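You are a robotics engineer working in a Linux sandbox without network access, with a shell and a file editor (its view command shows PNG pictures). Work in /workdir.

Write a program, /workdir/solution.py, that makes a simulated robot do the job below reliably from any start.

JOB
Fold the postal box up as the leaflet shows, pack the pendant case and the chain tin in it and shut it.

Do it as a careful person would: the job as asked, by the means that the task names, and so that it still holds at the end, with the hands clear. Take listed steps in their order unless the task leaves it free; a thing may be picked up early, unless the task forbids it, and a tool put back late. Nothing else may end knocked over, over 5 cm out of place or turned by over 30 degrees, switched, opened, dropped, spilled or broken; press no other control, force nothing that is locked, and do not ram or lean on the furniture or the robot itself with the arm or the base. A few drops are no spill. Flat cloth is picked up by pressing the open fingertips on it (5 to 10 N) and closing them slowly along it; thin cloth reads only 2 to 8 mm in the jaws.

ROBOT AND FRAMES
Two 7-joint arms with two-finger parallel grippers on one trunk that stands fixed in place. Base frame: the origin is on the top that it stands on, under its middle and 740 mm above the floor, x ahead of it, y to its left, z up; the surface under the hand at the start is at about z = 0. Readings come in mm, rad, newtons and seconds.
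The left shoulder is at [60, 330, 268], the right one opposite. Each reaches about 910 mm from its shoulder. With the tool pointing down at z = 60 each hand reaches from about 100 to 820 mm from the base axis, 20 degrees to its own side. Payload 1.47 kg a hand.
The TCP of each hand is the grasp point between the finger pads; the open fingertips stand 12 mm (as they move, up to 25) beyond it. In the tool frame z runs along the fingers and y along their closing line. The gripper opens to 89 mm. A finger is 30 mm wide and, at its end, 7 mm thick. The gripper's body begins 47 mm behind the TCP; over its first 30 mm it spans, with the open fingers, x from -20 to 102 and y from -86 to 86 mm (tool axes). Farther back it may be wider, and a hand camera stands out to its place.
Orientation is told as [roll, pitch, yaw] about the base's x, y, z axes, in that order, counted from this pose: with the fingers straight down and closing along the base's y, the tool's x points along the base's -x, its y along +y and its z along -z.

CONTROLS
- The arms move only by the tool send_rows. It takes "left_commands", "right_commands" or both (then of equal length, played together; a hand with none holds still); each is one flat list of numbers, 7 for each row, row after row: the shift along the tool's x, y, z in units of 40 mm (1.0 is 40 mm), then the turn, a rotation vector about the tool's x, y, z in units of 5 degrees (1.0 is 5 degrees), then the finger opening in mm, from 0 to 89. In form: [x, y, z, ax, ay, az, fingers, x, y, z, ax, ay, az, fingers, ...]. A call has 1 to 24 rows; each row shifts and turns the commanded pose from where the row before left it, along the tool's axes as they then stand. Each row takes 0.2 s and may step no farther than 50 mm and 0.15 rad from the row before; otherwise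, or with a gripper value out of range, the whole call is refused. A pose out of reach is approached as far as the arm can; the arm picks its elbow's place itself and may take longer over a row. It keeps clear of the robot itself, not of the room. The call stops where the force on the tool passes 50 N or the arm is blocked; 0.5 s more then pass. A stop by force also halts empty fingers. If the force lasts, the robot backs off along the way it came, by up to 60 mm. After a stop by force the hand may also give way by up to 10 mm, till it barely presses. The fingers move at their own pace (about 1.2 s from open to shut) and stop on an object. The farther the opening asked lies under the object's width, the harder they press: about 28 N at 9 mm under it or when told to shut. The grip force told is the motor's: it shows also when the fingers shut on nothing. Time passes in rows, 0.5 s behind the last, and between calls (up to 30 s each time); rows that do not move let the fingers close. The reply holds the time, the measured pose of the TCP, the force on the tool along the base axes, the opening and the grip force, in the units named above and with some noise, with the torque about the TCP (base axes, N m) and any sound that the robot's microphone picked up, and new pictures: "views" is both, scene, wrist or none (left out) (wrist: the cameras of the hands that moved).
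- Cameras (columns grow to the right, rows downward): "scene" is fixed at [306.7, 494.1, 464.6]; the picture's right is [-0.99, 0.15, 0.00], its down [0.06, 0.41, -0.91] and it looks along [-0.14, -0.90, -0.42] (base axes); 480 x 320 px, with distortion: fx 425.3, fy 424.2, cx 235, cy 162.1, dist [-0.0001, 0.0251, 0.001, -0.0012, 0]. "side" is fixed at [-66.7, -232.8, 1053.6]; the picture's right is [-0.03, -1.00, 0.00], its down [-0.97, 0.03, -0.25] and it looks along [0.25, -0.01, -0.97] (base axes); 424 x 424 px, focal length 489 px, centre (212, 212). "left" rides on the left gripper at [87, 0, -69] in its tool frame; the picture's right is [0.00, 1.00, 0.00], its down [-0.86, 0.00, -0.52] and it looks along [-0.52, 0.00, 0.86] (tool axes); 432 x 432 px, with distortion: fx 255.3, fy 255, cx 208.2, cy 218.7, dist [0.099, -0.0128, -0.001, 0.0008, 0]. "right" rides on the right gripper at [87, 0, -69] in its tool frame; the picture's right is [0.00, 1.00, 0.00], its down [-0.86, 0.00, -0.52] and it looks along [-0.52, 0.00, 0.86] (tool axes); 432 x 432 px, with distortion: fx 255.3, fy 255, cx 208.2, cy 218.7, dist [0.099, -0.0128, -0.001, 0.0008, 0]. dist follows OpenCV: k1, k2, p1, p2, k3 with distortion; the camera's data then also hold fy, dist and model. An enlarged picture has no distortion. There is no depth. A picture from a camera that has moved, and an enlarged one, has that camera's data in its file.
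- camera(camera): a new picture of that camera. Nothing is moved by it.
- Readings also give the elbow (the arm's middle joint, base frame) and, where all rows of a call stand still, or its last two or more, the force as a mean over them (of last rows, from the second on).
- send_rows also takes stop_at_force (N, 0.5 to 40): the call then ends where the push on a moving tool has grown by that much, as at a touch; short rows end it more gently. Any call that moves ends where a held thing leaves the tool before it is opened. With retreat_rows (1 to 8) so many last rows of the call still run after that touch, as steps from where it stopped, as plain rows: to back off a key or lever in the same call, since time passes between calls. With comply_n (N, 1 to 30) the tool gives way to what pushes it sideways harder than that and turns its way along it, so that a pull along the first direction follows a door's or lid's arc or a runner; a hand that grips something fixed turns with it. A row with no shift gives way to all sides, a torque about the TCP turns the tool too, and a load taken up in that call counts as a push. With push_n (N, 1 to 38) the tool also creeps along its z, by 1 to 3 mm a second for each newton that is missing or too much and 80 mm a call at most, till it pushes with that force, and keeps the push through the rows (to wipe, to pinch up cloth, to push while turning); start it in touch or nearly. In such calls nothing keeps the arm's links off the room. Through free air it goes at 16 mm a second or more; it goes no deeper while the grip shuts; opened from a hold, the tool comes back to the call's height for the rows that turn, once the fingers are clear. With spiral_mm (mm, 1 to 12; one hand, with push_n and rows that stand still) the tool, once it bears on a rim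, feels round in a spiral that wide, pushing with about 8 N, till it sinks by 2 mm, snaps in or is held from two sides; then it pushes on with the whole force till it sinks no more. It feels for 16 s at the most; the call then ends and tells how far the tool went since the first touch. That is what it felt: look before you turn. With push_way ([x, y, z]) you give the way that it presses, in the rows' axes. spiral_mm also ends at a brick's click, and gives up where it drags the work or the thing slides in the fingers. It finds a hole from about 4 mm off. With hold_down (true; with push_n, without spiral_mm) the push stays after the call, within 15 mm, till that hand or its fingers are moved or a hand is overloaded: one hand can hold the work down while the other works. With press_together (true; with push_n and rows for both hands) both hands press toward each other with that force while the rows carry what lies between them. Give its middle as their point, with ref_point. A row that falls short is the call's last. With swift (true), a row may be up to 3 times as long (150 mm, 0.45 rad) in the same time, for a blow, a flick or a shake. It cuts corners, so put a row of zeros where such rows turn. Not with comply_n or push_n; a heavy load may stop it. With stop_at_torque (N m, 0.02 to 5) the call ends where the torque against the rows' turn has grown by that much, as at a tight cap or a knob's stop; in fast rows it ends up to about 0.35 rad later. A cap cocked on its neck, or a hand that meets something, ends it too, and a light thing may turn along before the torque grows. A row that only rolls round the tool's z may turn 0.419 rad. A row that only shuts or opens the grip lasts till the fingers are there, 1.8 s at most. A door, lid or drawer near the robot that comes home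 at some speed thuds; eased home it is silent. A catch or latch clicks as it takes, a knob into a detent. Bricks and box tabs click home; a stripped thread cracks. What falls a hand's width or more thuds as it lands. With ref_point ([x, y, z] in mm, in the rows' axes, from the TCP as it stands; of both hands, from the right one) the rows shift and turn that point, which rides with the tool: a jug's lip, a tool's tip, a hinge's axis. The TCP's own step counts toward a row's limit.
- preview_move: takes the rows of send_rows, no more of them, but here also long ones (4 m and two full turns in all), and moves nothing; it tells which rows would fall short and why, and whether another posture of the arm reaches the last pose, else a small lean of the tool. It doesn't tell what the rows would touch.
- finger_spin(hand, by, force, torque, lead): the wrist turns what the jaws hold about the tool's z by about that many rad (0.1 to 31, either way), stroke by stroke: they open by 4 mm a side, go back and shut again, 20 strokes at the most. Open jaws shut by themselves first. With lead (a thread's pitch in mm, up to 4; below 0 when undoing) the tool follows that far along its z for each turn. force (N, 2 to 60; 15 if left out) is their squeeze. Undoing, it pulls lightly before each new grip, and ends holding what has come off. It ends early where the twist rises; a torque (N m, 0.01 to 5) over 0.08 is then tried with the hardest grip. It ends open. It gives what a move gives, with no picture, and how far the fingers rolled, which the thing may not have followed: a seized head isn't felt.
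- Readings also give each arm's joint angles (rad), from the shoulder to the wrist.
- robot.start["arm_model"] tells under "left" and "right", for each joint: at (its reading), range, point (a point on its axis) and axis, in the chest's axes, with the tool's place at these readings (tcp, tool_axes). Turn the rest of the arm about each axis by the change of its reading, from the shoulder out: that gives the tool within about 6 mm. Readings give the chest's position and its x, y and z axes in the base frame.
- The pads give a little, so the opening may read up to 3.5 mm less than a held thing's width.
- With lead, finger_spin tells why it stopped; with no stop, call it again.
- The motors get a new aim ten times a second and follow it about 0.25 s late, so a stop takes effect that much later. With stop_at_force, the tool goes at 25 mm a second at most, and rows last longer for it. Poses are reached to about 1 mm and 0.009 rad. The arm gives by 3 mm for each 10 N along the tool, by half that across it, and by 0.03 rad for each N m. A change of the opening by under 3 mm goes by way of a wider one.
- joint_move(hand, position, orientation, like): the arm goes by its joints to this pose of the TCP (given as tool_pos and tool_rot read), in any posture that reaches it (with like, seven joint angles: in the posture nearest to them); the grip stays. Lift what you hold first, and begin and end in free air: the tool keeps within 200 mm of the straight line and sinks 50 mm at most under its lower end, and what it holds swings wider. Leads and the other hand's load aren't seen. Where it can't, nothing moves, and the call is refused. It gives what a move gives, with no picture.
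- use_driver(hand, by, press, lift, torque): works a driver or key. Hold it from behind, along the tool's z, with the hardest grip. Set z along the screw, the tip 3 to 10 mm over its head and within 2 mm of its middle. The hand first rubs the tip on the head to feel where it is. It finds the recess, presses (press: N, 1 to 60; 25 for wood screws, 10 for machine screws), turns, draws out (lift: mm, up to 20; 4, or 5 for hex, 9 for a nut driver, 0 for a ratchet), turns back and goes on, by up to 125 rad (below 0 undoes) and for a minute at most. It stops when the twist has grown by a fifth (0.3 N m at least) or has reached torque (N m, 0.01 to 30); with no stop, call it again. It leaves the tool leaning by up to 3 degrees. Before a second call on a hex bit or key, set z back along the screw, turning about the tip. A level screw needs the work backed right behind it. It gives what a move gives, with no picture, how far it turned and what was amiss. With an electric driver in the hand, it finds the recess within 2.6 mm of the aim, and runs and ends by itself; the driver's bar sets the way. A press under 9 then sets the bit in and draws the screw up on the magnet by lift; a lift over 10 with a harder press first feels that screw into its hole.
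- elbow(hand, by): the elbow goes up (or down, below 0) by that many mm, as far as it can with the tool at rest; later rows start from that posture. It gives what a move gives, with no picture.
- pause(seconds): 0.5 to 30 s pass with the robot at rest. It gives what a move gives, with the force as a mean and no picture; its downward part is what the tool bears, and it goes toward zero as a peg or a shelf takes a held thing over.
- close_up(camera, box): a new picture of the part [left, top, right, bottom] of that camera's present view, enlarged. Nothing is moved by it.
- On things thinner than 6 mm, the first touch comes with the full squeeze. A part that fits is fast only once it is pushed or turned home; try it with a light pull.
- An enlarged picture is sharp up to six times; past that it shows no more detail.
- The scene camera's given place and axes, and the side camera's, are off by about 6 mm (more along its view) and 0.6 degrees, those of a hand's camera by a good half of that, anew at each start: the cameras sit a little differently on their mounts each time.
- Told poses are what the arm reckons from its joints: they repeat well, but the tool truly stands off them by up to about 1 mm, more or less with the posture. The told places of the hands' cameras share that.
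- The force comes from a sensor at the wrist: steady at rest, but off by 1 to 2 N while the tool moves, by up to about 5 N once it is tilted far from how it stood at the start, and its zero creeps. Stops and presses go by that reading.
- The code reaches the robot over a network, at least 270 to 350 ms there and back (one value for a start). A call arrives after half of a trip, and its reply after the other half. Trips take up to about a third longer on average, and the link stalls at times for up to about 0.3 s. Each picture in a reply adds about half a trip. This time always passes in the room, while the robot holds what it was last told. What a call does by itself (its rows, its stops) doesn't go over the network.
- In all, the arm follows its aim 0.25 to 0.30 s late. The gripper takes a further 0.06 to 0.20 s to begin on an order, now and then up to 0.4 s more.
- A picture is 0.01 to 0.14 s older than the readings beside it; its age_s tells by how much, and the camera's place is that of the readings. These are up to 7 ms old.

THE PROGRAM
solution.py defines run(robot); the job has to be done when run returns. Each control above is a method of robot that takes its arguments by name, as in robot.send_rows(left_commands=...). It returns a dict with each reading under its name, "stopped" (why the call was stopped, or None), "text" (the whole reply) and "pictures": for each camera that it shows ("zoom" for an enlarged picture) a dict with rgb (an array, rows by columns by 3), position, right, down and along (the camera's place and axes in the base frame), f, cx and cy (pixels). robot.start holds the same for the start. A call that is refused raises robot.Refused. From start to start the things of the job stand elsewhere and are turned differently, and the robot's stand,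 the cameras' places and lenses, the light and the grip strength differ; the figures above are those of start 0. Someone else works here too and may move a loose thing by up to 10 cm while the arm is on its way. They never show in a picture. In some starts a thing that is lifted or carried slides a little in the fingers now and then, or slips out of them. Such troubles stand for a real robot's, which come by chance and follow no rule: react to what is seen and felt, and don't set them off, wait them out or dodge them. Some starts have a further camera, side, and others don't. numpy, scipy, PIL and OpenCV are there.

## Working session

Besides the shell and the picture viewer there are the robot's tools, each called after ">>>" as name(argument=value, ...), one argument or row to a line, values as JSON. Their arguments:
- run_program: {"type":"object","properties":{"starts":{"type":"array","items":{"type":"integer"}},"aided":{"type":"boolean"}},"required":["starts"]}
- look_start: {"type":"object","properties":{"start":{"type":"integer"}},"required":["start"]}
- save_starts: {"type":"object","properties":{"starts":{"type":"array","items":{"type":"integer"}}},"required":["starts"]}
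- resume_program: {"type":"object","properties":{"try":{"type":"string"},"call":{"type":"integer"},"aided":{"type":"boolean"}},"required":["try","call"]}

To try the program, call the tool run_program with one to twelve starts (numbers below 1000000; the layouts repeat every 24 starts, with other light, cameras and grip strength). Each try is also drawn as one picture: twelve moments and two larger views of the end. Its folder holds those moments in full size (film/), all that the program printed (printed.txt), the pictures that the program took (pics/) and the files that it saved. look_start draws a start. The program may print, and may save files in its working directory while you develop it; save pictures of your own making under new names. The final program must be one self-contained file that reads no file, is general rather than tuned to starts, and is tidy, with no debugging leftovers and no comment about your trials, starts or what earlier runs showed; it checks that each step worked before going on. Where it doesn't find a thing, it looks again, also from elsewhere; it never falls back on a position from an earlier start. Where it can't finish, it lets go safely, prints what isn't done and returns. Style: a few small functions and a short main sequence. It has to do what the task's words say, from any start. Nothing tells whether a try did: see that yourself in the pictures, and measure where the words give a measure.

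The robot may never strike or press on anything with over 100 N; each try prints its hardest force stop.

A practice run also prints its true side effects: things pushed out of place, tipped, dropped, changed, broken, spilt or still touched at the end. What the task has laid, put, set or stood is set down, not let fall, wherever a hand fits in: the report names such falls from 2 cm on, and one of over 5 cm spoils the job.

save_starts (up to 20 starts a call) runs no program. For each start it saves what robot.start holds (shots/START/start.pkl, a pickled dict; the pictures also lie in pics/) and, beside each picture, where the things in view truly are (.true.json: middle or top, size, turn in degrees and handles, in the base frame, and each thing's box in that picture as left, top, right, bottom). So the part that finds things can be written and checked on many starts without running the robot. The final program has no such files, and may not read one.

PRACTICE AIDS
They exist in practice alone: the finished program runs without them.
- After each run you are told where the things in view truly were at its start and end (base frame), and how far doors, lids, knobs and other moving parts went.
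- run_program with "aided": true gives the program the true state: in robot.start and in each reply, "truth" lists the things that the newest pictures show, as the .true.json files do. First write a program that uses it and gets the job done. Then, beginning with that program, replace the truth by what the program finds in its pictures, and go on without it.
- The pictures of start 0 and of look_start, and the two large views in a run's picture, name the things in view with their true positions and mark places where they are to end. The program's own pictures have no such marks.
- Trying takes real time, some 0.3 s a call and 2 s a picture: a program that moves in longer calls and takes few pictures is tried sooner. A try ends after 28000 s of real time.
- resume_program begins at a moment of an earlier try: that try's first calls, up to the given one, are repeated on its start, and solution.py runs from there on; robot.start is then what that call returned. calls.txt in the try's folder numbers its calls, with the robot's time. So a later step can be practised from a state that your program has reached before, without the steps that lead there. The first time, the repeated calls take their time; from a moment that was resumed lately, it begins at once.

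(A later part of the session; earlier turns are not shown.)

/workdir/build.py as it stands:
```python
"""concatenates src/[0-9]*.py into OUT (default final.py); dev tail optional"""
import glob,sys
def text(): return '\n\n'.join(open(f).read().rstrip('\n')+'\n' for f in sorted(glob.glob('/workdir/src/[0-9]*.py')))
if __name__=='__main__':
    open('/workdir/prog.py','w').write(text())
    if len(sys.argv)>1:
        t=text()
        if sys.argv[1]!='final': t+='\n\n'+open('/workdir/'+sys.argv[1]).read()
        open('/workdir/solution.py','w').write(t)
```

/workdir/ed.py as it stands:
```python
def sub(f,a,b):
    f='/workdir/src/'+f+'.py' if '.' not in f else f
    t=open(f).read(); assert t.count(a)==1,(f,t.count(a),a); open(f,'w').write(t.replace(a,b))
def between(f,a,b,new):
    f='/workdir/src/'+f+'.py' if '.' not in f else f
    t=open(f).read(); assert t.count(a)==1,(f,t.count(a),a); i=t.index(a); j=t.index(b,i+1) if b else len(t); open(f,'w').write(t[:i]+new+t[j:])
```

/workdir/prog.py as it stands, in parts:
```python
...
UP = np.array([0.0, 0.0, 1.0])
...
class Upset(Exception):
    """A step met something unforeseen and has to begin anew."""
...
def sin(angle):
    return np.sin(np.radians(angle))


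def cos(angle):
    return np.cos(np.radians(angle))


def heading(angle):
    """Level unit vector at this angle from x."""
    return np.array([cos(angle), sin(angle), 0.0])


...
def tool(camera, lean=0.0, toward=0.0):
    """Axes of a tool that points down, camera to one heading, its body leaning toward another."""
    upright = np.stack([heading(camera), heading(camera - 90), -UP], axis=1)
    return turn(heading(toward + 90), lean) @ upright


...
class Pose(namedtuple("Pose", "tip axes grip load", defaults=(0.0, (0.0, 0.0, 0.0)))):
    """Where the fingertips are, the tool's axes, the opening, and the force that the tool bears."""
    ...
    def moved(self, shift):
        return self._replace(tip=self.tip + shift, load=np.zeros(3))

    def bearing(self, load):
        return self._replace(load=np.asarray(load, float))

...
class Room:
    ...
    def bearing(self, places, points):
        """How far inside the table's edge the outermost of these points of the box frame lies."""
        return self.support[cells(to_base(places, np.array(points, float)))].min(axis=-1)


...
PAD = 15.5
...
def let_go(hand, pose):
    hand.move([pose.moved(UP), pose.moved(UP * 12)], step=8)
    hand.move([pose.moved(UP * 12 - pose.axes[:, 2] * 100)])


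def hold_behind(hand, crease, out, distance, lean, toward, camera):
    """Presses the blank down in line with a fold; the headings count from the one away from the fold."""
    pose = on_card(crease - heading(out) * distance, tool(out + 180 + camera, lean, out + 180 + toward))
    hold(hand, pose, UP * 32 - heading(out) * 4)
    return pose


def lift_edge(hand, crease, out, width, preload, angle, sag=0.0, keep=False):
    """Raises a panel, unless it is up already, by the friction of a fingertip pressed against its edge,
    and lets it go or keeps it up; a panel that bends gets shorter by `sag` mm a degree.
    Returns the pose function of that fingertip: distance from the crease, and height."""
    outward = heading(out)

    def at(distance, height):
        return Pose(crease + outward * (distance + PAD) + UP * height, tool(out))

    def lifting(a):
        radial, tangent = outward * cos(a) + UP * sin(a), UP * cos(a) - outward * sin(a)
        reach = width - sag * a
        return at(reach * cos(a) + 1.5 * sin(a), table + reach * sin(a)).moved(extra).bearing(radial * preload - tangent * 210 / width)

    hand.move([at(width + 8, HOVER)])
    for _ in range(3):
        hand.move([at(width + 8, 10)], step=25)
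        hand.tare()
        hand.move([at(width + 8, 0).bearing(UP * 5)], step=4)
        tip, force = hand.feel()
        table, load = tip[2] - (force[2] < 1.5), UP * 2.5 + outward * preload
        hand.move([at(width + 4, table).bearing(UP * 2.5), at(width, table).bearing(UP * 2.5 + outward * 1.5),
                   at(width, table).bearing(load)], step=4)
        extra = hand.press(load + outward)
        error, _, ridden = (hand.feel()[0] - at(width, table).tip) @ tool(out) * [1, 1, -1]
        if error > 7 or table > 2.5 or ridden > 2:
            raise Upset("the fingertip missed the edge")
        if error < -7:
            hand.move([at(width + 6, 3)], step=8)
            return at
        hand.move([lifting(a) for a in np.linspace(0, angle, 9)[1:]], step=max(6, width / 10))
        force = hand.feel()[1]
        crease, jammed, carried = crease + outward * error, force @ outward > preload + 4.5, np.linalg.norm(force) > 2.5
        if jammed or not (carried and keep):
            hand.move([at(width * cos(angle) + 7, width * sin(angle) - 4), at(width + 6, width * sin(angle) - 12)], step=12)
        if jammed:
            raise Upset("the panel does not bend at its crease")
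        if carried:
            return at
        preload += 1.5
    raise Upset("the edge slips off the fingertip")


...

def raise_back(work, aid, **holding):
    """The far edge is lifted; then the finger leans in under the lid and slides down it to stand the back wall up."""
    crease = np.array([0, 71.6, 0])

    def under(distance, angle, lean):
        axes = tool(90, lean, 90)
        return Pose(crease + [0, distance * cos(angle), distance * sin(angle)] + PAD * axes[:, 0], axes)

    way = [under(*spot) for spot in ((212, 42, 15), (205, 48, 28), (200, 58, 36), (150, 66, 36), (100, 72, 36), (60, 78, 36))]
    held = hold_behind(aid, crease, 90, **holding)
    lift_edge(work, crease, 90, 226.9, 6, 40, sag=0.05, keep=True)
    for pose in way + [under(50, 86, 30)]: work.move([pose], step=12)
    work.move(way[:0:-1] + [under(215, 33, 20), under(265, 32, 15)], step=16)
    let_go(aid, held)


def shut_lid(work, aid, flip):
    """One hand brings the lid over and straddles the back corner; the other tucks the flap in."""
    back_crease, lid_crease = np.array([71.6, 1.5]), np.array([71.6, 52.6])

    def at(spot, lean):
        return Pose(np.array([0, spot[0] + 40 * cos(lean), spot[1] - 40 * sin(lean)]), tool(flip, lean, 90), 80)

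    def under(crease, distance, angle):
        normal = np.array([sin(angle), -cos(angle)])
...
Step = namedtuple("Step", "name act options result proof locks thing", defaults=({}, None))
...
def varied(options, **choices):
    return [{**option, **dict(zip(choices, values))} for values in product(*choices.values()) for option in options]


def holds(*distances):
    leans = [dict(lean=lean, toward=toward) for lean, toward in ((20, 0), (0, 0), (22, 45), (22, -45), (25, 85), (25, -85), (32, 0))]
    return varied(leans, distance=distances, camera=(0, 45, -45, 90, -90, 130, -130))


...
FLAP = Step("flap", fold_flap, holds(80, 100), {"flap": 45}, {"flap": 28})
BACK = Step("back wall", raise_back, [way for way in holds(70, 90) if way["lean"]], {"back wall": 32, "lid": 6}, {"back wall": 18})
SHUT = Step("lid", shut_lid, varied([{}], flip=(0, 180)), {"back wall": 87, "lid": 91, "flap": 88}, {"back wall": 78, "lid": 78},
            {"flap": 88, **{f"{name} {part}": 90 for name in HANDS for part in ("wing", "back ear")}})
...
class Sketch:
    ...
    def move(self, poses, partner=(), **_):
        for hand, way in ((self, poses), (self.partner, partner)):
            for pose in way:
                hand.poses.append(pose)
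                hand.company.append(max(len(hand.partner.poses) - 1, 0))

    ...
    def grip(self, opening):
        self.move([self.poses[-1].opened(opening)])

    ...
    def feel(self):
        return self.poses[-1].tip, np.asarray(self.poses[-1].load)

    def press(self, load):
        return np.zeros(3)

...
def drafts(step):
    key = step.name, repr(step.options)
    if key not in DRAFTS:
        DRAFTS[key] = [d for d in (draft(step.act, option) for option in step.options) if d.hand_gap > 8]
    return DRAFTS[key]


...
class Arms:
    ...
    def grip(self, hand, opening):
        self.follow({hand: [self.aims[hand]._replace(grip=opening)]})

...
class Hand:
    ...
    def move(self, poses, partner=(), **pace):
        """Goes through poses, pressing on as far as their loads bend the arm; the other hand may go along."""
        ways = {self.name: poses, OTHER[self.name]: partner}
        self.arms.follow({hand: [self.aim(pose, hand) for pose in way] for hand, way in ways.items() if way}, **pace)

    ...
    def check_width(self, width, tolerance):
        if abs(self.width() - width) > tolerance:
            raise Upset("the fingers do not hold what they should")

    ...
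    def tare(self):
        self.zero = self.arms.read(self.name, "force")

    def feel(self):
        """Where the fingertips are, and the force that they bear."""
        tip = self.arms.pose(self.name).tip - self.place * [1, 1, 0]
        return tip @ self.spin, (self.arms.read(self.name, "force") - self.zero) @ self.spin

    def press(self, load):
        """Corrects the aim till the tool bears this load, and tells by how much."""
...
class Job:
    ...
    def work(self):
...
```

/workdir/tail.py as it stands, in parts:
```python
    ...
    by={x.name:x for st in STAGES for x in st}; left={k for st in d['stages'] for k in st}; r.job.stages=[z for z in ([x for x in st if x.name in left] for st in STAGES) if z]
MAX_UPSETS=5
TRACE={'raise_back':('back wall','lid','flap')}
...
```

>>> resume_program(
  try="038_start8",
  call=245,
  aided=true,
)

```text
start 8: the program ran to its end; ended at 985 s after 571 calls; force stops 0; side effects: none; picture: runs/040_start8/film.png
truly, at the start (base frame, mm): postal box middle [193.0, 130.0, 2.0], turned -55.0 degrees; pendant case middle [284.0, -104.0, 19.0], turned -64.0 degrees; postal box inside top [194.0, 131.0, 3.0], turned -55.0 degrees; chain tin middle [200.0, -145.0, 18.0], turned -64.0 degrees; postal box leaflet middle [580.0, 154.0, 133.0], turned -85.0 degrees; postal box lid flap middle [420.0, 288.0, 2.0], turned to 0.0 degrees (shut 90.0, open 0.0); postal box right lid wing middle [408.0, 157.0, 2.0], turned to 0.0 degrees (shut 90.0, open 0.0); postal box lid middle [348.0, 238.0, 2.0], turned to 0.0 degrees (shut 90.0, open 0.0); order board middle [242.0, -124.0, 5.0], turned -64.0 degrees; postal box left lid wing middle [293.0, 323.0, 2.0], turned to 0.0 degrees (shut 90.0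, open 0.0); postal box back wall middle [273.0, 186.0, 2.0], turned to -0.0 degrees (shut 90.0, open 0.0); postal box right back ear middle [336.0, 94.0, 2.0], turned to 0.0 degrees (shut 90.0, open 0.0); postal box right side middle [256.0, 38.0, 2.0], turned to -0.0 degrees (shut 90.0, open 0.0); postal box right front ear middle [176.0, -17.0, 2.0], turned to -0.0 degrees (shut 90.0, open 0.0); postal box left back ear middle [208.0, 278.0, 2.0], turned to 0.0 degrees (shut 90.0, open 0.0)
truly, at the end (base frame, mm): postal box middle [296.0, 363.0, 2.0], turned -169.0 degrees; pendant case middle [284.0, -104.0, 19.0], turned -64.0 degrees; postal box inside top [297.0, 361.0, 3.0], turned -169.0 degrees; chain tin middle [200.0, -145.0, 18.0], turned -64.0 degrees; postal box lid flap middle [325.0, 224.0, 164.0], turned to -12.7 degrees (shut 90.0, open 0.0); postal box wall top middle [283.0, 430.0, 52.0], turned to 92.3 degrees (shut 90.0, open 0.0); postal box lid middle [322.0, 237.0, 78.0], turned to 73.0 degrees (shut 90.0, open 0.0); postal box inner wall middle [284.0, 426.0, 27.0], turned to 86.9 degrees (shut 90.0, open 0.0); postal box left lid wing middle [421.0, 257.0, 81.0], turned to 0.1 degrees (shut 90.0, open 0.0); postal box front wall middle [282.0, 433.0, 27.0], turned to 89.5 degrees (shut 90.0, open 0.0); postal box right lid wing middle [223.0, 217.0, 81.0], turned to 0.0 degrees (shut 90.0, open 0.0); postal box left side middle [381.0, 380.0, 27.0], turned to 89.9 degrees (shut 90.0, open 0.0); postal box right side middle [212.0, 346.0, 27.0], turned to 89.8 degrees (shut 90.0, open 0.0); postal box left front ear middle [339.0, 441.0, 27.0], turned to 89.6 degrees (shut 90.0, open 0.0); postal box right front ear middle [227.0,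 419.0, 27.0], turned to 89.6 degrees (shut 90.0, open 0.0); postal box left back ear middle [367.0, 306.0, 27.0], turned to 85.9 degrees (shut 90.0, open 0.0)
truly, parts that move: postal box lid flap turns from 90 (shut) to 0 (open) degrees: 0 at the start, -27.3 to 3.4 on the way, -12.7 at the end; postal box right lid wing turns from 90 (shut) to 0 (open) degrees: 0 at the start, 0 to 0.1 on the way, 0 at the end; postal box lid turns from 90 (shut) to 0 (open) degrees: 0 at the start, -0.3 to 125.9 on the way, 73 at the end; postal box left lid wing turns from 90 (shut) to 0 (open) degrees: 0 at the start, 0 to 0.2 on the way, 0.1 at the end; postal box back wall turns from 90 (shut) to 0 (open) degrees: -0 at the start, -0.4 to 32.5 on the way, 11.3 at the end; postal box right back ear turns from 90 (shut) to 0 (open) degrees: 0 at the start, -55 to 167.4 on the way, 85.5 at the end; postal box right side turns from 90 (shut) to 0 (open) degrees: -0 at the start, -0 to 153.7 on the way, 89.8 at the end; postal box right front ear turns from 90 (shut) to 0 (open) degrees: -0 at the start, -55 to 166.5 on the way, 89.6 at the end
anew: the back wall is not folded far enough
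anew: the back wall is not folded far enough
anew: the back wall is not folded far enough
anew: the back wall is not folded far enough
giving up, dev limit; not done: back wall, right wing, left wing, flap, pendant case, chain tin, lid, lid's edge
```

```bash
cd /workdir; awk '/ACT raise_back/{n++} n==1' runs/040_start8/log.txt | cut -c1-150 | head -48
```

```text
#263 t524 ACT raise_back {} right {'lean': 20, 'toward': 0, 'distance': 70, 'camera': 0}
#264 t526    se l [  0.4   1.5 114.5] F[-0.6  0.   0.2] g0.0 e1  
#264 t526       TR bw=-0 lid=0 flap=0
#265 t529    se l [ 0.7  1.6 16.3] F[-0.7  0.   0.2] g0.0 e1  
#265 t529       TR bw=-0 lid=0 flap=0
#266 t532    se l [0.5 1.6 7.1] F[ 3.4 -1.5 27.6] g0.0 e10  
#266 t532       TR bw=0 lid=-0 flap=0
#267 t535    se l [0.4 1.6 7. ] F[-0.1 -5.3 30.7] g0.0 e15  
#267 t535       TR bw=0 lid=-0 flap=0
#268 t537    se l [0.4 1.7 7. ] F[-0.2 -5.  30.8] g0.0 e15 r [  0.1 322.5 115.3] F[-0.  -0.6  0.6] g0.0 e1  
#268 t537       TR bw=0 lid=-0 flap=0
#269 t540    se l [0.4 1.7 7. ] F[ 0.1 -4.9 31.3] g0.0 e15 r [  0.  322.2  10.1] F[-0.6 -0.1  0.3] g0.0 e0  
#269 t540       TR bw=0 lid=-0 flap=0
#270 t543    se l [0.4 1.9 7. ] F[-0.4 -4.8 30.6] g0.0 e15 r [  0.8 323.1  -0.5] F[0.7 0.4 5.5] g0.0 e3  
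#270 t543       TR bw=0 lid=-0 flap=0
#271 t547    se l [0.4 1.9 7. ] F[-0.5 -4.5 30.8] g0.0 e15 r [  0.4 314.1  -0.3] F[-0.7  5.3  2.9] g0.0 e3  
#271 t547       TR bw=0 lid=-0 flap=-0
#272 t550    se l [0.4 2.  7. ] F[-0.2 -4.1 30.8] g0.0 e15 r [  1.3 257.8 143.2] F[-0.3  0.3  0.3] g0.0 e0  
#272 t550       TR bw=0 lid=3 flap=1
#273 t554    se l [0.4 2.  7. ] F[ 0.  -4.3 30.9] g0.0 e15 r [ -0.7 320.2 133.6] F[-0.5 -0.3 -0.1] g0.0 e1  
#273 t554       TR bw=0 lid=3 flap=1
#274 t557    se l [0.1 1.9 6.6] F[-0.4 -3.6 30.8] g0.0 e15 r [ -0.2 321.8  10.2] F[-0.4 -0.7  0.7] g0.0 e0  
#274 t557       TR bw=0 lid=3 flap=1
#275 t560    se l [0.1 1.9 6.6] F[-0.3 -3.6 30.8] g0.0 e15 r [  0.7 323.5  -0.4] F[1.9 1.7 7.1] g0.0 e3  
#275 t560       TR bw=0 lid=3 flap=1
#276 t563    se l [0.1 2.  6.6] F[-0.1 -3.7 30.9] g0.0 e15 r [ -0.1 314.   -0.3] F[-0.3  7.4  4.4] g0.0 e4  
#276 t563       TR bw=0 lid=3 flap=1
#277 t567    se l [0.1 2.  6.6] F[ 0.  -3.9 30.9] g0.0 e15 r [  1.5 257.  143.5] F[0.1 2.  1.3] g0.0 e1  
#277 t567       TR bw=22 lid=24 flap=3
#278 t569    se l [-0.   2.1  6.6] F[-0.  -4.1 30.7] g0.0 e15 r [ -0.6 244.3 138.2] F[-0.1  1.1  0.1] g0.0 e1  
#278 t569       TR bw=22 lid=28 flap=3
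#279 t572    se l [0.  2.2 6.6] F[-0.3 -3.6 30.9] g0.0 e15 r [ -0.  222.4 145.3] F[-0.6  0.6  0.1] g0.0 e0  
#279 t572       TR bw=25 lid=30 flap=3
#280 t575    se l [0.  2.2 6.6] F[-0.4 -3.3 30.7] g0.0 e15 r [ -0.7 190.5 160.6] F[-0.9  0.4  0.1] g0.0 e1  
#280 t575       TR bw=32 lid=34 flap=3
#281 t578    se l [0.  2.3 6.6] F[-0.4 -3.2 30.7] g0.0 e15 r [ -0.8 144.4 129.8] F[-0.4  0.5  3.4] g0.0 e2  
#281 t578       TR bw=6 lid=81 flap=2
#282 t581    se l [0.  2.3 6.6] F[-0.6 -2.8 31. ] g0.0 e15 r [ -0.1 115.6  85.3] F[-0.3  0.4  0.4] g0.0 e1 q3=0.3  
#282 t581       TR bw=20 lid=84 flap=1
#283 t584    se l [0.  2.3 6.6] F[-0.7 -3.  30.7] g0.0 e15 r [-1.2 98.1 51.2] F[-0.5  2.4  3. ] g0.0 e2 q3=0.3  
#283 t584       TR bw=15 lid=114
#284 t586    se l [-0.   2.2  6.7] F[-1.  -4.8 29.9] g0.0 e15 r [-1.1 94.7 43.9] F[ 4.3 14.7  8.7] g0.0 e7  
#284 t586       TR bw=11 lid=125 flap=-26
#285 t593    se l [-0.1  2.2  6.6] F[-0.6 -3.3 30.6] g0.0 e15 r [ -0.3 312.3 136.6] F[-0.8 -0.5  0.5] g0.0 e1  
#285 t593       TR bw=11 lid=66 flap=-10
#286 t596    se l [-0.2  1.3 19.8] F[-0.5 -0.2  0.5] g0.0 e0  
#286 t596       TR bw=11 lid=66 flap=-10
#287 t599    se l [  0.8 -33.1 114. ] F[-0.8 -0.2  0.3] g0.0 e1  
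```

```bash
cd /workdir; cat > e1.py <<'E'
from ed import *
f='5_steps'
between(f,"def lift_edge(","    def lifting(a):",'''def lift_edge(hand, crease, out, width, preload, angle, sag=0.0, finger=None):
    """Raises a panel, unless it is up already, by the friction of a fingertip pressed against its edge;
    a panel that bends gets shorter by `sag` mm a degree. Shut fingers let it go again; a `finger`, which is
    a pose about the touching point, keeps it up. Returns the pose function: distance from the crease, and height."""
    outward, keep = heading(out), finger is not None
    finger = finger or Pose(outward * PAD, tool(out))

    def at(distance, height):
        return finger.moved(crease + outward * distance + UP * height)

''')
sub(f,"table, load = tip[2] - (force[2] < 1.5),","table, load = tip[2] - finger.tip[2] - (force[2] < 1.5),")
between(f,"def raise_back(","def shut_lid(",'''def raise_back(work, aid, flip, **holding):
    """The pad of an open finger lifts the far edge. Then the flap is pinched and swung up,
    under a pull that keeps the lid in line with the back wall."""
    crease = np.array([0, 71.6, 0])

    def radial(angle):
        return np.array([0, cos(angle), sin(angle)])

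    def pad(distance, angle, lean, grip):
        return Pose(crease + distance * radial(angle) + grip / 2 * radial(180 - lean), tool(flip, lean, 90), grip)

    def taut(angle):
        return pad(reach, angle, min(90 - angle, 38), 0).bearing(-6 * radial(angle) - 1.5 * radial(angle + 90))

    held = hold_behind(aid, crease, 90, **holding)
    finger = pad(0, 0, 10, 50).moved(-crease)
    crease = lift_edge(work, crease, 90, 226.9, 7, 32, sag=0.05, finger=finger)(0, 1.5).tip - finger.tip
    work.move([pad(210, 31, 25, 50), pad(196, 30, 38, 50)], step=8)
    work.tare()
    work.grip(0)
    work.check_width(4, 2.5)
    work.press(-6 * radial(40))
    reach = np.linalg.norm(work.feel()[0] - crease)
    for a in (45,60,70,80): work.move([taut(a)], step=14)
    work.move([taut(a).moved(0) for a in (70, 60, 50, 42)], step=20)
    work.grip(50)
    work.move([pad(275, 38, 30, 50)], step=15)
    let_go(aid, held)


''')
between(f,"BACK = Step(","SHUT = Step",'''BACK = Step("back wall", raise_back, varied(holds(62, 82), flip=(0, 180)), {"back wall": 31, "lid": 4}, {"back wall": 18})
''')
sub('tail.py',"MAX_UPSETS=5","MAX_UPSETS=1")
E
python3 e1.py; python3 build.py tail.py; python3 - <<'E'
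import prog
from prog import *
d=drafts(BACK); print(len(d),len(BACK.options))
for p in d[0].tracks[0]: print(p.tip.round(),p.axes[:,2].round(2),p.grip)
E
```

```text
196 196
[  0. 282.   4.] [-0.   -0.17 -0.98] 50
[  0. 104. 185.] [-0.   -0.17 -0.98] 0
[  0. 267. 183.] [-0.   -0.5  -0.87] 50
[  0. 165. 163.] [-0.   -0.5  -0.87] 0
[  0. 254.  96.] [-0.   -0.17 -0.98] 50
[  0. 203. 133.] [-0.   -0.62 -0.79] 0
[  0. 135. 177.] [-0.   -0.34 -0.94] 0
[  0. 269.  51.] [-0.   -0.17 -0.98] 50
[  0. 222. 115.] [-0.   -0.62 -0.79] 50
[  0. 282. 119.] [-0.   -0.17 -0.98] 50
[  0. 229. 120.] [-0.   -0.42 -0.91] 50
[  0. 239. 124.] [-0.   -0.17 -0.98] 50
[ -0. 221. 114.] [-0.   -0.62 -0.79] 0
```

>>> resume_program(
  try="038_start8",
  call=245,
  aided=true,
)

```text
start 8: the program ran to its end; ended at 579 s after 110 calls; force stops 0; side effects: none; picture: runs/041_start8/film.png
truly, at the start (base frame, mm): postal box middle [193.0, 130.0, 2.0], turned -55.0 degrees; pendant case middle [284.0, -104.0, 19.0], turned -64.0 degrees; postal box inside top [194.0, 131.0, 3.0], turned -55.0 degrees; chain tin middle [200.0, -145.0, 18.0], turned -64.0 degrees; postal box leaflet middle [580.0, 154.0, 133.0], turned -85.0 degrees; postal box lid flap middle [420.0, 288.0, 2.0], turned to 0.0 degrees (shut 90.0, open 0.0); postal box right lid wing middle [408.0, 157.0, 2.0], turned to 0.0 degrees (shut 90.0, open 0.0); postal box lid middle [348.0, 238.0, 2.0], turned to 0.0 degrees (shut 90.0, open 0.0); order board middle [242.0, -124.0, 5.0], turned -64.0 degrees; postal box left lid wing middle [293.0, 323.0, 2.0], turned to 0.0 degrees (shut 90.0, open 0.0); postal box back wall middle [273.0, 186.0, 2.0], turned to -0.0 degrees (shut 90.0, open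 0.0); postal box right back ear middle [336.0, 94.0, 2.0], turned to 0.0 degrees (shut 90.0, open 0.0); postal box right side middle [256.0, 38.0, 2.0], turned to -0.0 degrees (shut 90.0, open 0.0); postal box right front ear middle [176.0, -17.0, 2.0], turned to -0.0 degrees (shut 90.0, open 0.0); postal box left back ear middle [208.0, 278.0, 2.0], turned to 0.0 degrees (shut 90.0, open 0.0)
truly, at the end (base frame, mm): postal box middle [291.0, 371.0, 2.0], turned -176.0 degrees; pendant case middle [284.0, -104.0, 19.0], turned -64.0 degrees; postal box inside top [291.0, 369.0, 3.0], turned -176.0 degrees; chain tin middle [200.0, -145.0, 18.0], turned -64.0 degrees; postal box wall top middle [286.0, 439.0, 52.0], turned to 92.6 degrees (shut 90.0, open 0.0); postal box lid flap middle [310.0, 96.0, 26.0], turned to 1.1 degrees (shut 90.0, open 0.0); postal box front wall middle [286.0, 442.0, 27.0], turned to 89.5 degrees (shut 90.0, open 0.0); postal box inner wall middle [286.0, 435.0, 27.0], turned to 86.6 degrees (shut 90.0, open 0.0); postal box right front ear middle [229.0, 435.0, 27.0], turned to 89.6 degrees (shut 90.0, open 0.0); postal box lid middle [304.0, 183.0, 14.0], turned to 4.1 degrees (shut 90.0, open 0.0); postal box left side middle [377.0, 377.0, 27.0], turned to 90.0 degrees (shut 90.0, open 0.0); postal box right side middle [205.0, 365.0, 27.0], turned to 90.0 degrees (shut 90.0, open 0.0); postal box left lid wing middle [405.0, 186.0, 14.0], turned to 0.1 degrees (shut 90.0, open 0.0); postal box right lid wing middle [203.0, 173.0, 14.0], turned to 0.1 degrees (shut 90.0, open 0.0); postal box left back ear middle [353.0, 305.0, 27.0], turned to 86.0 degrees (shut 90.0, open 0.0); postal box right back ear middle [238.0, 297.0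, 27.0], turned to 85.7 degrees (shut 90.0, open 0.0)
truly, parts that move: postal box lid flap turns from 90 (shut) to 0 (open) degrees: 0 at the start, 0 to 2.8 on the way, 1.1 at the end; postal box right lid wing turns from 90 (shut) to 0 (open) degrees: 0 at the start, 0 to 0.1 on the way, 0.1 at the end; postal box lid turns from 90 (shut) to 0 (open) degrees: 0 at the start, -0.1 to 19.7 on the way, 4.1 at the end; postal box left lid wing turns from 90 (shut) to 0 (open) degrees: 0 at the start, 0 to 0.1 on the way, 0.1 at the end; postal box back wall turns from 90 (shut) to 0 (open) degrees: -0 at the start, -0.1 to 19.2 on the way, 3.8 at the end; postal box right back ear turns from 90 (shut) to 0 (open) degrees: 0 at the start, 0 to 85.7 on the way, 85.7 at the end; postal box right side turns from 90 (shut) to 0 (open) degrees: -0 at the start, -0 to 90 on the way, 90 at the end; postal box right front ear turns from 90 (shut) to 0 (open) degrees: -0 at the start, -0 to 89.6 on the way, 89.6 at the end
giving up, dev limit; not done: back wall, right wing, left wing, flap, pendant case, chain tin, lid, lid's edge
```

```bash
cd /workdir; cat > tr.sh <<'E'
#!/bin/bash
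# tr.sh RUN PATTERN [lines]: log from the first ACT matching, TR lines joined
awk -v pat="ACT $2" '$0~pat{n++} n>=1' runs/$1/log.txt | sed -e ':a;N;$!ba;s/\n#[0-9]* t[0-9]* *TR/ |/g' | sed -e 's/  */ /g' | cut -c1-${W:-170} | head -${3:-40}
E
chmod +x tr.sh; ./tr.sh 041_start8 raise_back
```

```text
#249 t497 ACT raise_back {} right {'lean': 20, 'toward': 0, 'distance': 62, 'camera': 0, 'flip': 180}
#250 t499 se l [ 0.1 10.1 115.1] F[-0.9 -0. 0.2] g0.0 e0 | bw=-0 lid=0 flap=0
#251 t502 se l [ 0.2 9.5 15.8] F[-1.1 -0.2 0.1] g0.0 e0 | bw=-0 lid=0 flap=0
#252 t505 se l [0.5 9.9 6.9] F[-0.1 0.1 22.4] g0.0 e10 | bw=0 lid=-0 flap=0
#253 t508 se l [ 0.5 10. 6.6] F[ 2.2 -3.3 37.7] g0.0 e16 | bw=0 lid=-0 flap=0
#254 t510 se l [ 0.5 10. 6.7] F[-2.2 -3.4 29.5] g0.0 e15 | bw=0 lid=-0 flap=0
#255 t513 se l [ 0.6 10. 6.7] F[-2.2 -3.3 29.4] g0.0 e15 r [ 0.5 282. 119.9] F[-0.4 -0.5 0.1] g49.9 e1 | bw=0 lid=-0 flap=0
#256 t516 se l [ 0.6 10.1 6.7] F[-2.4 -3.2 29.4] g0.0 e15 r [ -0. 281.3 14.6] F[-0.4 -0.9 0.5] g49.9 e1 | bw=0 lid=-0 flap=0
#257 t519 se l [ 0.6 10.1 6.7] F[-2.3 -3.5 29.4] g0.0 e15 r [ 0.6 283.2 4.4] F[0.7 1.7 7.6] g50.8 e3 | bw=0 lid=-0 flap=0
#258 t522 se l [ 0.6 10.1 6.7] F[-2.1 -3.3 29.5] g0.0 e15 r [ -0.4 273.8 4.8] F[-1.4 5.9 2.9] g51.1 e3 | bw=0 lid=-0 flap=0
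#259 t526 se l [ 0.7 10.1 6.7] F[-2. -3.3 29.7] g0.0 e15 r [ 1.6 235.9 123.5] F[-0.1 -0.3 0.3] g49.9 e1 | bw=0 lid=3 flap=1
#260 t529 se l [ 0.7 10.2 6.7] F[-1.9 -3.4 29.7] g0.0 e15 r [ -0.5 280.4 112.2] F[-0.6 -0.5 0.2] g49.9 e1 | bw=0 lid=3 flap=1
#261 t532 se l [ 0.7 10.2 6.7] F[-1.8 -3. 29.8] g0.0 e15 r [ 0.1 282. 14.4] F[ 0.1 -0.1 0. ] g49.9 e0 | bw=0 lid=3 flap=1
#262 t535 se l [ 0.7 10.2 6.7] F[-1.8 -3.1 29.4] g0.0 e15 r [ 0.7 283.6 4.3] F[0.9 2. 8.2] g50.8 e3 | bw=0 lid=3 flap=1
#263 t538 se l [ 0.8 10.3 6.7] F[-1.9 -2.9 29.5] g0.0 e15 r [ 0.1 272.7 4.9] F[0.3 5. 3.1] g51.1 e3 | bw=0 lid=3 flap=1
#264 t540 se l [ 0.8 10.3 6.7] F[-1.9 -3. 29.7] g0.0 e15 r [ 0.1 272.4 4.9] F[-1.3 7.4 1.4] g51.5 e6 | bw=0 lid=3 flap=1
#265 t543 se l [ 0.8 10.2 6.7] F[-1.8 -3.1 29.8] g0.0 e15 r [ 0. 272.2 4.8] F[-0.4 9.1 2.1] g51.5 e6 | bw=0 lid=3 flap=1
#266 t546 se l [ 0.8 10.2 6.7] F[-1.5 -3.3 29.8] g0.0 e15 r [ 1.1 232. 124.6] F[-0.3 0.9 0.4] g50.5 e1 | bw=19 lid=20 flap=3
#267 t550 se l [ 0.8 10.2 6.7] F[-1.2 -3.2 30.2] g0.0 e15 r [ -0.4 279.2 112.2] F[-0.4 -0.1 -0.1] g49.9 e1 | bw=3 lid=4 flap=1
#268 t553 se l [ 0.9 10.3 6.8] F[-1.4 -2.4 30.3] g0.0 e15 r [ -0.2 281.2 14.5] F[-0.4 -0.3 0.6] g49.9 e1 | bw=2 lid=4 flap=1
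#269 t556 se l [ 0.9 10.3 6.8] F[-1.4 -2.5 30. ] g0.0 e15 r [ 0.7 282. 4.6] F[0.7 1.4 8.2] g50.8 e3 | bw=1 lid=2 flap=1
#270 t559 se l [ 0.9 10.4 6.8] F[-1.5 -2.5 30.3] g0.0 e15 r [ -0.2 272.3 4.9] F[-0.9 6.5 1.7] g51.5 e5 | bw=1 lid=2 flap=1
#271 t561 se l [ 0.9 10.3 6.8] F[-1.3 -2.5 30.4] g0.0 e15 r [ -0.1 271.9 4.9] F[-0.3 10. 3.4] g52.1 e7 | bw=1 lid=2 flap=1
#272 t564 se r [ -0.7 269.6 21.1] F[-1.1 -0.5 0.5] g49.9 e110 STOP stopped in row 3 (right hand): the held thing left the tool; the commanded pose is now the measured one
#273 t568 se l [ 0.5 10. 6.8] F[ 0.9 -7.4 33.4] g0.0 e15 r [ 2.3 232. 123.4] F[-0.6 1.2 0.6] g50.5 e1 | bw=19 lid=18 flap=2
#274 t571 se l [ 0.4 10.2 6.8] F[ 0.6 -6.9 33.3] g0.0 e15 r [ 0.1 279. 112.1] F[-0.8 -0.3 0. ] g49.9 e1 | bw=4 lid=4 flap=1
#274 t571 !! Upset the edge slips off the fingertip
#275 t575 se l [ 0.7 10.6 114.3] F[-0.5 -0.3 0.8] g0.0 e1 
#276 t576 jo l [ 0.7 -89.9 250.1] F[-0.6 0. 0.6] g0.0 e165 
#277 t578 jo r [ -0.1 278.3 241.9] F[-0.1 -0.9 0.2] g49.9 e129 
#280 t578 END [ 291. 370.8 -176. ] {'wall top': 92.6, 'flap': 1.1, 'front wall': 89.5, 'inner wall': 86.6, 'lid': 4.1, 'left side': 90.0, 'right side': 90.0, 'left wing':
```

```bash
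cd /workdir; cat > e1.py <<'E'
from ed import *
f='5_steps'
between(f,"        force = hand.feel()[1]\n","        preload += 1.5\n","""        force = hand.feel()[1]
        crease = crease + outward * error
        if keep:
            return at
        hand.move([at(width * cos(angle) + 7, width * sin(angle) - 4), at(width + 6, width * sin(angle) - 12)], step=12)
        if force @ outward > preload + 4.5:
            raise Upset("the panel does not bend at its crease")
        if np.linalg.norm(force) > 2.5:
            return at
""")
sub(f,"226.9, 7, 32,","226.9, 9.5, 32,")
E
python3 e1.py; python3 build.py tail.py
```

```text
(no output)
```

>>> resume_program(
  try="038_start8",
  call=245,
  aided=true,
)

```text
start 8: the program ran to its end; ended at 541 s after 58 calls; force stops 0; side effects: none; picture: runs/042_start8/film.png
truly, at the start (base frame, mm): postal box middle [193.0, 130.0, 2.0], turned -55.0 degrees; pendant case middle [284.0, -104.0, 19.0], turned -64.0 degrees; postal box inside top [194.0, 131.0, 3.0], turned -55.0 degrees; chain tin middle [200.0, -145.0, 18.0], turned -64.0 degrees; postal box leaflet middle [580.0, 154.0, 133.0], turned -85.0 degrees; postal box lid flap middle [420.0, 288.0, 2.0], turned to 0.0 degrees (shut 90.0, open 0.0); postal box right lid wing middle [408.0, 157.0, 2.0], turned to 0.0 degrees (shut 90.0, open 0.0); postal box lid middle [348.0, 238.0, 2.0], turned to 0.0 degrees (shut 90.0, open 0.0); order board middle [242.0, -124.0, 5.0], turned -64.0 degrees; postal box left lid wing middle [293.0, 323.0, 2.0], turned to 0.0 degrees (shut 90.0, open 0.0); postal box back wall middle [273.0, 186.0, 2.0], turned to -0.0 degrees (shut 90.0, open 0.0); postal box right back ear middle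 [336.0, 94.0, 2.0], turned to 0.0 degrees (shut 90.0, open 0.0); postal box right side middle [256.0, 38.0, 2.0], turned to -0.0 degrees (shut 90.0, open 0.0); postal box right front ear middle [176.0, -17.0, 2.0], turned to -0.0 degrees (shut 90.0, open 0.0); postal box left back ear middle [208.0, 278.0, 2.0], turned to 0.0 degrees (shut 90.0, open 0.0)
truly, at the end (base frame, mm): postal box middle [291.0, 370.0, 2.0], turned -177.0 degrees; pendant case middle [284.0, -104.0, 19.0], turned -64.0 degrees; postal box inside top [291.0, 368.0, 3.0], turned -177.0 degrees; chain tin middle [200.0, -145.0, 18.0], turned -64.0 degrees; postal box wall top middle [287.0, 438.0, 52.0], turned to 92.7 degrees (shut 90.0, open 0.0); postal box lid flap middle [308.0, 97.0, 33.0], turned to 13.8 degrees (shut 90.0, open 0.0); postal box front wall middle [287.0, 441.0, 27.0], turned to 89.5 degrees (shut 90.0, open 0.0); postal box inner wall middle [287.0, 434.0, 27.0], turned to 86.5 degrees (shut 90.0, open 0.0); postal box lid middle [303.0, 182.0, 13.0], turned to 10.1 degrees (shut 90.0, open 0.0); postal box left front ear middle [344.0, 441.0, 27.0], turned to 89.6 degrees (shut 90.0, open 0.0); postal box left lid wing middle [404.0, 185.0, 14.0], turned to 0.1 degrees (shut 90.0, open 0.0); postal box right lid wing middle [202.0, 173.0, 14.0], turned to 0.1 degrees (shut 90.0, open 0.0); postal box left side middle [378.0, 375.0, 27.0], turned to 90.0 degrees (shut 90.0, open 0.0); postal box right side middle [205.0, 364.0, 27.0], turned to 90.0 degrees (shut 90.0, open 0.0); postal box left back ear middle [354.0, 303.0, 27.0], turned to 86.1 degrees (shut 90.0, open 0.0); postal box right back ear middle [238.0, 296.0, 27.0], turned to 85.7 degrees (shut 90.0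, open 0.0)
truly, parts that move: postal box lid flap turns from 90 (shut) to 0 (open) degrees: 0 at the start, 0 to 13.8 on the way, 13.8 at the end; postal box right lid wing turns from 90 (shut) to 0 (open) degrees: 0 at the start, 0 to 0.1 on the way, 0.1 at the end; postal box lid turns from 90 (shut) to 0 (open) degrees: 0 at the start, 0 to 26 on the way, 10.1 at the end; postal box left lid wing turns from 90 (shut) to 0 (open) degrees: 0 at the start, 0 to 0.1 on the way, 0.1 at the end; postal box back wall turns from 90 (shut) to 0 (open) degrees: -0 at the start, -0.1 to 11 on the way, -0 at the end; postal box right back ear turns from 90 (shut) to 0 (open) degrees: 0 at the start, 0 to 85.7 on the way, 85.7 at the end; postal box right side turns from 90 (shut) to 0 (open) degrees: -0 at the start, -0 to 90 on the way, 90 at the end; postal box right front ear turns from 90 (shut) to 0 (open) degrees: -0 at the start, -0 to 89.6 on the way, 89.6 at the end
giving up, dev limit; not done: back wall, right wing, left wing, flap, pendant case, chain tin, lid, lid's edge
```

```bash
cd /workdir; ./tr.sh 042_start8 raise_back | tail -n +8 | sed -e 's/se l \[[^]]*\] F/F/'
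```

```text
#256 t516 F[ 0.6 -3.7 33.6] g0.0 e16 r [ 0.8 283.3 4.8] F[0.5 1.6 7.4] g50.8 e4 | bw=0 lid=-0 flap=0
#257 t520 F[ 0.7 -3.8 33.7] g0.0 e16 r [ -0.2 273.6 4.9] F[-0.1 7.4 2.2] g51.5 e5 | bw=0 lid=-0 flap=0
#258 t522 F[ 0.7 -3.8 33.6] g0.0 e16 r [ -0.2 273.4 4.8] F[-1. 8.4 2.5] g51.5 e6 | bw=0 lid=-0 flap=0
#259 t526 F[ 0.7 -4. 33.3] g0.0 e16 r [ 0.4 234.8 123.2] F[-1. 3.3 1.3] g50.8 e2 | bw=11 lid=26 flap=5
#260 t529 F[ 0.4 -4.1 33.4] g0.0 e16 r [ 0.2 220.4 114.5] F[-0.7 -0.6 0. ] g49.9 e1 q3=0.3 | bw=0 lid=10 flap=14
#261 t532 F[ 0.6 -3.8 33.4] g0.0 e16 r [ -0.3 219.6 113.6] F[-0.2 -0.4 0.2] g0.0 e1 q3=0.3 | bw=0 lid=10 flap=14
#261 t532 !! Upset the fingers do not hold what they should
#262 t536 F[-0.6 -0.5 0.6] g0.0 e0 
#263 t538 jo l [ 0.4 -89.5 250.3] F[-0.6 -0.2 0.3] g0.0 e164 
#264 t539 jo r [ -0.3 220.2 242.7] F[-0.2 -0.4 0.8] g0.0 e129 
#267 t539 END [ 291.4 369.6 -176.4] {'wall top': 92.7, 'flap': 13.8, 'front wall': 89.5, 'inner wall': 86.5, 'lid': 10.1, 'left front ear': 89.6, 'right front ear': 89.6,
```

```bash
cd /workdir; cat > e1.py <<'E'
from ed import *
f='5_steps'
between(f,"def lift_edge(","    def at(distance, height):\n        return finger",'''def lift_edge(hand, crease, out, width, preload, angle, sag=0.0, finger=None):
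    """Raises a panel, unless it is up already, by the friction of a fingertip pressed against its edge;
    a panel that bends gets shorter by `sag` mm a degree. A `finger` other than the side of the shut ones is
    a pose about its touching point. Returns the pose function of that point: distance from the crease, and height."""
    outward, weighed = heading(out), finger is None
    finger = finger or Pose(outward * PAD, tool(out))

''')
sub(f,"""        if keep:
            return at
""","")
sub(f,"if np.linalg.norm(force) > 2.5:","if np.linalg.norm(force) > 2.5 or not weighed:")
between(f,"def raise_back(","def shut_lid(",'''def raise_back(work, aid, flip, **holding):
    """The far edge is lifted a little, so that a slanting finger gets under it. Then the flap is pinched
    and swung up, under a pull that keeps the lid in line with the back wall."""
    crease = np.array([0, 71.6, 0])

    def radial(angle):
        return np.array([0, cos(angle), sin(angle)])

    def pad(distance, angle, lean, grip=30, depth=0):
        tip = crease + distance * radial(angle) + grip / 2 * radial(180 - lean) - depth * radial(90 - lean)
        return Pose(tip, tool(flip, lean, 90), grip)

    def taut(angle):
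        return pad(reach, angle, min(90 - angle, 38), 0).bearing(-6 * radial(angle) - 1.5 * radial(angle + 90))

    held = hold_behind(aid, crease, 90, **holding)
    finger = pad(0, 0, 14).moved(-crease)
    crease = lift_edge(work, crease, 90, 226.9, 9, 38, sag=0.03, finger=finger)(0, 1.5).tip - finger.tip
    work.move([pad(236, 0.5, 38)], step=20)
    work.move([pad(227 - 0.085 * angle, angle, 38, depth=17) for angle in (4, 12, 20, 28, 35, 42)], step=12)
    work.tare()
    work.grip(0)
    work.check_width(4, 2.5)
    work.press(-6 * radial(45))
    reach = np.linalg.norm(work.feel()[0] - crease)
    for a in (52,62,71,80): work.move([taut(a)], step=14)
    work.move([taut(a).moved(0) for a in (70, 60, 50, 42)], step=20)
    work.grip(30)
    work.move([pad(275, 38, 30)], step=15)
    let_go(aid, held)


''')
E
python3 e1.py; python3 build.py tail.py
```

```text
(no output)
```

>>> resume_program(
  try="038_start8",
  call=245,
  aided=true,
)

```text
start 8: the program ran to its end; ended at 611 s after 126 calls; force stops 0; side effects: none; picture: runs/043_start8/film.png
truly, at the start (base frame, mm): postal box middle [193.0, 130.0, 2.0], turned -55.0 degrees; pendant case middle [284.0, -104.0, 19.0], turned -64.0 degrees; postal box inside top [194.0, 131.0, 3.0], turned -55.0 degrees; chain tin middle [200.0, -145.0, 18.0], turned -64.0 degrees; postal box leaflet middle [580.0, 154.0, 133.0], turned -85.0 degrees; postal box lid flap middle [420.0, 288.0, 2.0], turned to 0.0 degrees (shut 90.0, open 0.0); postal box right lid wing middle [408.0, 157.0, 2.0], turned to 0.0 degrees (shut 90.0, open 0.0); postal box lid middle [348.0, 238.0, 2.0], turned to 0.0 degrees (shut 90.0, open 0.0); order board middle [242.0, -124.0, 5.0], turned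 -64.0 degrees; postal box left lid wing middle [293.0, 323.0, 2.0], turned to 0.0 degrees (shut 90.0, open 0.0); postal box back wall middle [273.0, 186.0, 2.0], turned to -0.0 degrees (shut 90.0, open 0.0); postal box right back ear middle [336.0, 94.0, 2.0], turned to 0.0 degrees (shut 90.0, open 0.0); postal box right side middle [256.0, 38.0, 2.0], turned to -0.0 degrees (shut 90.0, open 0.0); postal box right front ear middle [176.0, -17.0, 2.0], turned to -0.0 degrees (shut 90.0, open 0.0); postal box left back ear middle [208.0, 278.0, 2.0], turned to 0.0 degrees (shut 90.0, open 0.0)
truly, at the end (base frame, mm): postal box middle [273.0, 406.0, 2.0], turned -170.0 degrees; pendant case middle [284.0, -104.0, 19.0], turned -64.0 degrees; postal box inside top [273.0, 404.0, 3.0], turned -170.0 degrees; chain tin middle [200.0, -145.0, 18.0], turned -64.0 degrees; postal box lid flap middle [314.0, 176.0, 127.0], turned to 1.4 degrees (shut 90.0, open 0.0); postal box lid middle [302.0, 242.0, 71.0], turned to 9.1 degrees (shut 90.0, open 0.0); postal box wall top middle [261.0, 473.0, 53.0], turned to 91.1 degrees (shut 90.0, open 0.0); postal box left lid wing middle [402.0, 257.0, 73.0], turned to 0.1 degrees (shut 90.0, open 0.0); postal box right lid wing middle [203.0, 222.0, 73.0], turned to 0.1 degrees (shut 90.0, open 0.0); postal box inner wall middle [262.0, 469.0, 27.0], turned to 88.1 degrees (shut 90.0, open 0.0); postal box front wall middle [260.0, 476.0, 27.0], turned to 89.4 degrees (shut 90.0, open 0.0); postal box left front ear middle [317.0, 483.0, 27.0], turned to 89.6 degrees (shut 90.0, open 0.0); postal box left side middle [358.0, 421.0, 27.0], turned to 90.0 degrees (shut 90.0, open 0.0); postal box right side middle [188.0, 390.0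, 27.0], turned to 90.0 degrees (shut 90.0, open 0.0); postal box left back ear middle [342.0, 347.0, 27.0], turned to 86.3 degrees (shut 90.0, open 0.0); postal box right back ear middle [228.0, 326.0, 27.0], turned to 86.1 degrees (shut 90.0, open 0.0)
truly, parts that move: postal box lid flap turns from 90 (shut) to 0 (open) degrees: 0 at the start, -4.5 to 7 on the way, 1.4 at the end; postal box right lid wing turns from 90 (shut) to 0 (open) degrees: 0 at the start, 0 to 0.1 on the way, 0.1 at the end; postal box lid turns from 90 (shut) to 0 (open) degrees: 0 at the start, -0.1 to 23.7 on the way, 9.1 at the end; postal box left lid wing turns from 90 (shut) to 0 (open) degrees: 0 at the start, 0 to 0.1 on the way, 0.1 at the end; postal box back wall turns from 90 (shut) to 0 (open) degrees: -0 at the start, -0.3 to 73.6 on the way, 30.9 at the end; postal box right back ear turns from 90 (shut) to 0 (open) degrees: 0 at the start, 0 to 88.6 on the way, 86.1 at the end; postal box right side turns from 90 (shut) to 0 (open) degrees: -0 at the start, -0 to 90 on the way, 90 at the end; postal box right front ear turns from 90 (shut) to 0 (open) degrees: -0 at the start, -0 to 89.6 on the way, 89.6 at the end
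giving up, dev stop; not done: right wing, left wing, flap, pendant case, chain tin, lid, lid's edge
```

```bash
cd /workdir; ./tr.sh 043_start8 raise_back | tail -n +8 | sed -e 's/se l \[[^]]*\] F/F/'
```

```text
#270 t546 F[-1.1 -4.6 29.4] g0.0 e15 r [ 0.4 292. 13.6] F[-0.8 0.3 0.5] g30.1 e0 | bw=0 lid=-0 flap=0
#271 t548 F[-1.1 -4.5 29.5] g0.0 e15 r [ 0.3 292.6 4.2] F[1.5 2.1 8.2] g30.1 e4 | bw=0 lid=-0 flap=0
#272 t552 F[-1.2 -4.3 29.7] g0.0 e15 r [ -0.3 283.9 4.4] F[-0.9 6.4 3.2] g31.3 e5 | bw=0 lid=-0 flap=0
#273 t554 F[-0.8 -4.5 29.8] g0.0 e15 r [ -0.3 283.5 4.3] F[-2.1 8.9 2.3] g31.6 e7 | bw=0 lid=-0 flap=0
#274 t558 F[-0.7 -4.4 29.9] g0.0 e15 r [ 2.6 230. 142.3] F[-0.6 -0.5 0.2] g30.1 e1 | bw=0 lid=3 flap=1
#275 t561 F[-0.4 -4.5 30.4] g0.0 e15 r [ 0.3 290.1 132.1] F[-0.4 -0.3 0.1] g30.1 e1 | bw=0 lid=3 flap=1
#276 t565 F[-0.9 -4.1 30.1] g0.0 e15 r [ 0. 295. 13.2] F[-0.3 -0.1 0.4] g30.1 e0 | bw=0 lid=3 flap=1
#277 t571 F[-1.2 -3.9 29.8] g0.0 e15 r [ 0.2 215.9 146.6] F[-0.5 1. 0. ] g30.1 e1 | bw=24 lid=23 flap=3
#278 t574 F[-1. -3.8 30.1] g0.0 e15 r [ -0.1 215.9 146.6] F[-0.9 0.4 0.4] g2.8 e1 | bw=28 lid=24 flap=1
#279 t576 F[-0.8 -3.4 30.3] g0.0 e15 r [ 0.1 215.6 148. ] F[ 0.5 -2.7 -2.9] g2.8 e3 | bw=32 lid=18 flap=2
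#280 t579 F[-1.2 -2.8 30.1] g0.0 e15 r [ -0.4 198.3 164.4] F[ 0.9 -3. -5.2] g2.8 e3 | bw=41 lid=16 flap=-4
#281 t582 F[-1.6 -2.1 30.4] g0.0 e15 r [ -0.5 168. 184.2] F[ 0.4 -3.3 -8. ] g3.1 e4 | bw=53 lid=13 flap=-4
#282 t584 F[-1.4 -1.6 30.9] g0.0 e15 r [ -0.5 138.4 197. ] F[ -0.3 -2.5 -10.5] g3.1 e4 | bw=64 lid=11 flap=-3
#283 t587 F[-1.5 -1. 31.5] g0.0 e15 r [ -0.2 106.8 205.1] F[ -1.2 -1.3 -12.8] g3.1 e5 | bw=74 lid=10 flap=-3
#284 t591 F[-1.2 -1.3 30.7] g0.0 e15 r [ -0.3 225.5 140.9] F[-2.6 -0.8 0.7] g2.8 e2 q3=0.3 | bw=33 lid=12 flap=7
#285 t594 F[-1.1 -1.4 30.8] g0.0 e15 r [ 0.2 224.8 140.1] F[-0.1 -0.6 0.5] g30.1 e2 q3=0.3 | bw=32 lid=9 flap=1
#286 t598 F[-1.1 -1.4 30.8] g0.0 e15 r [ 0.6 275.5 178.3] F[-0.5 -0.3 -0.1] g30.1 e1 | bw=31 lid=9 flap=1
#287 t601 F[-1. -0.2 0.3] g0.0 e1 | bw=31 lid=9 flap=1
#288 t603 F[-0.6 -0.2 0.2] g0.0 e1 | bw=31 lid=9 flap=1
#291 t603 LOOK 2 ok [274.2 406.9 190.1] err [-1.4 -1.1 -0.3] agree 182 4 bw=31/31 lid=9/9
#291 t603 SNAP ['right wing', 'left wing', 'flap']
#292 t608 jo l [-24.7 -51.8 250.2] F[-0.6 -0.4 0.7] g0.0 e141 
#293 t609 jo r [ -0.2 274.6 238.2] F[-0.3 0.1 0.6] g30.1 e60 
#296 t609 END [ 273. 405.6 -169.6] {'flap': 1.4, 'lid': 9.1, 'wall top': 91.1, 'left wing': 0.1, 'right wing': 0.1, 'inner wall': 88.1, 'front wall': 89.4, 'left front ea
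```

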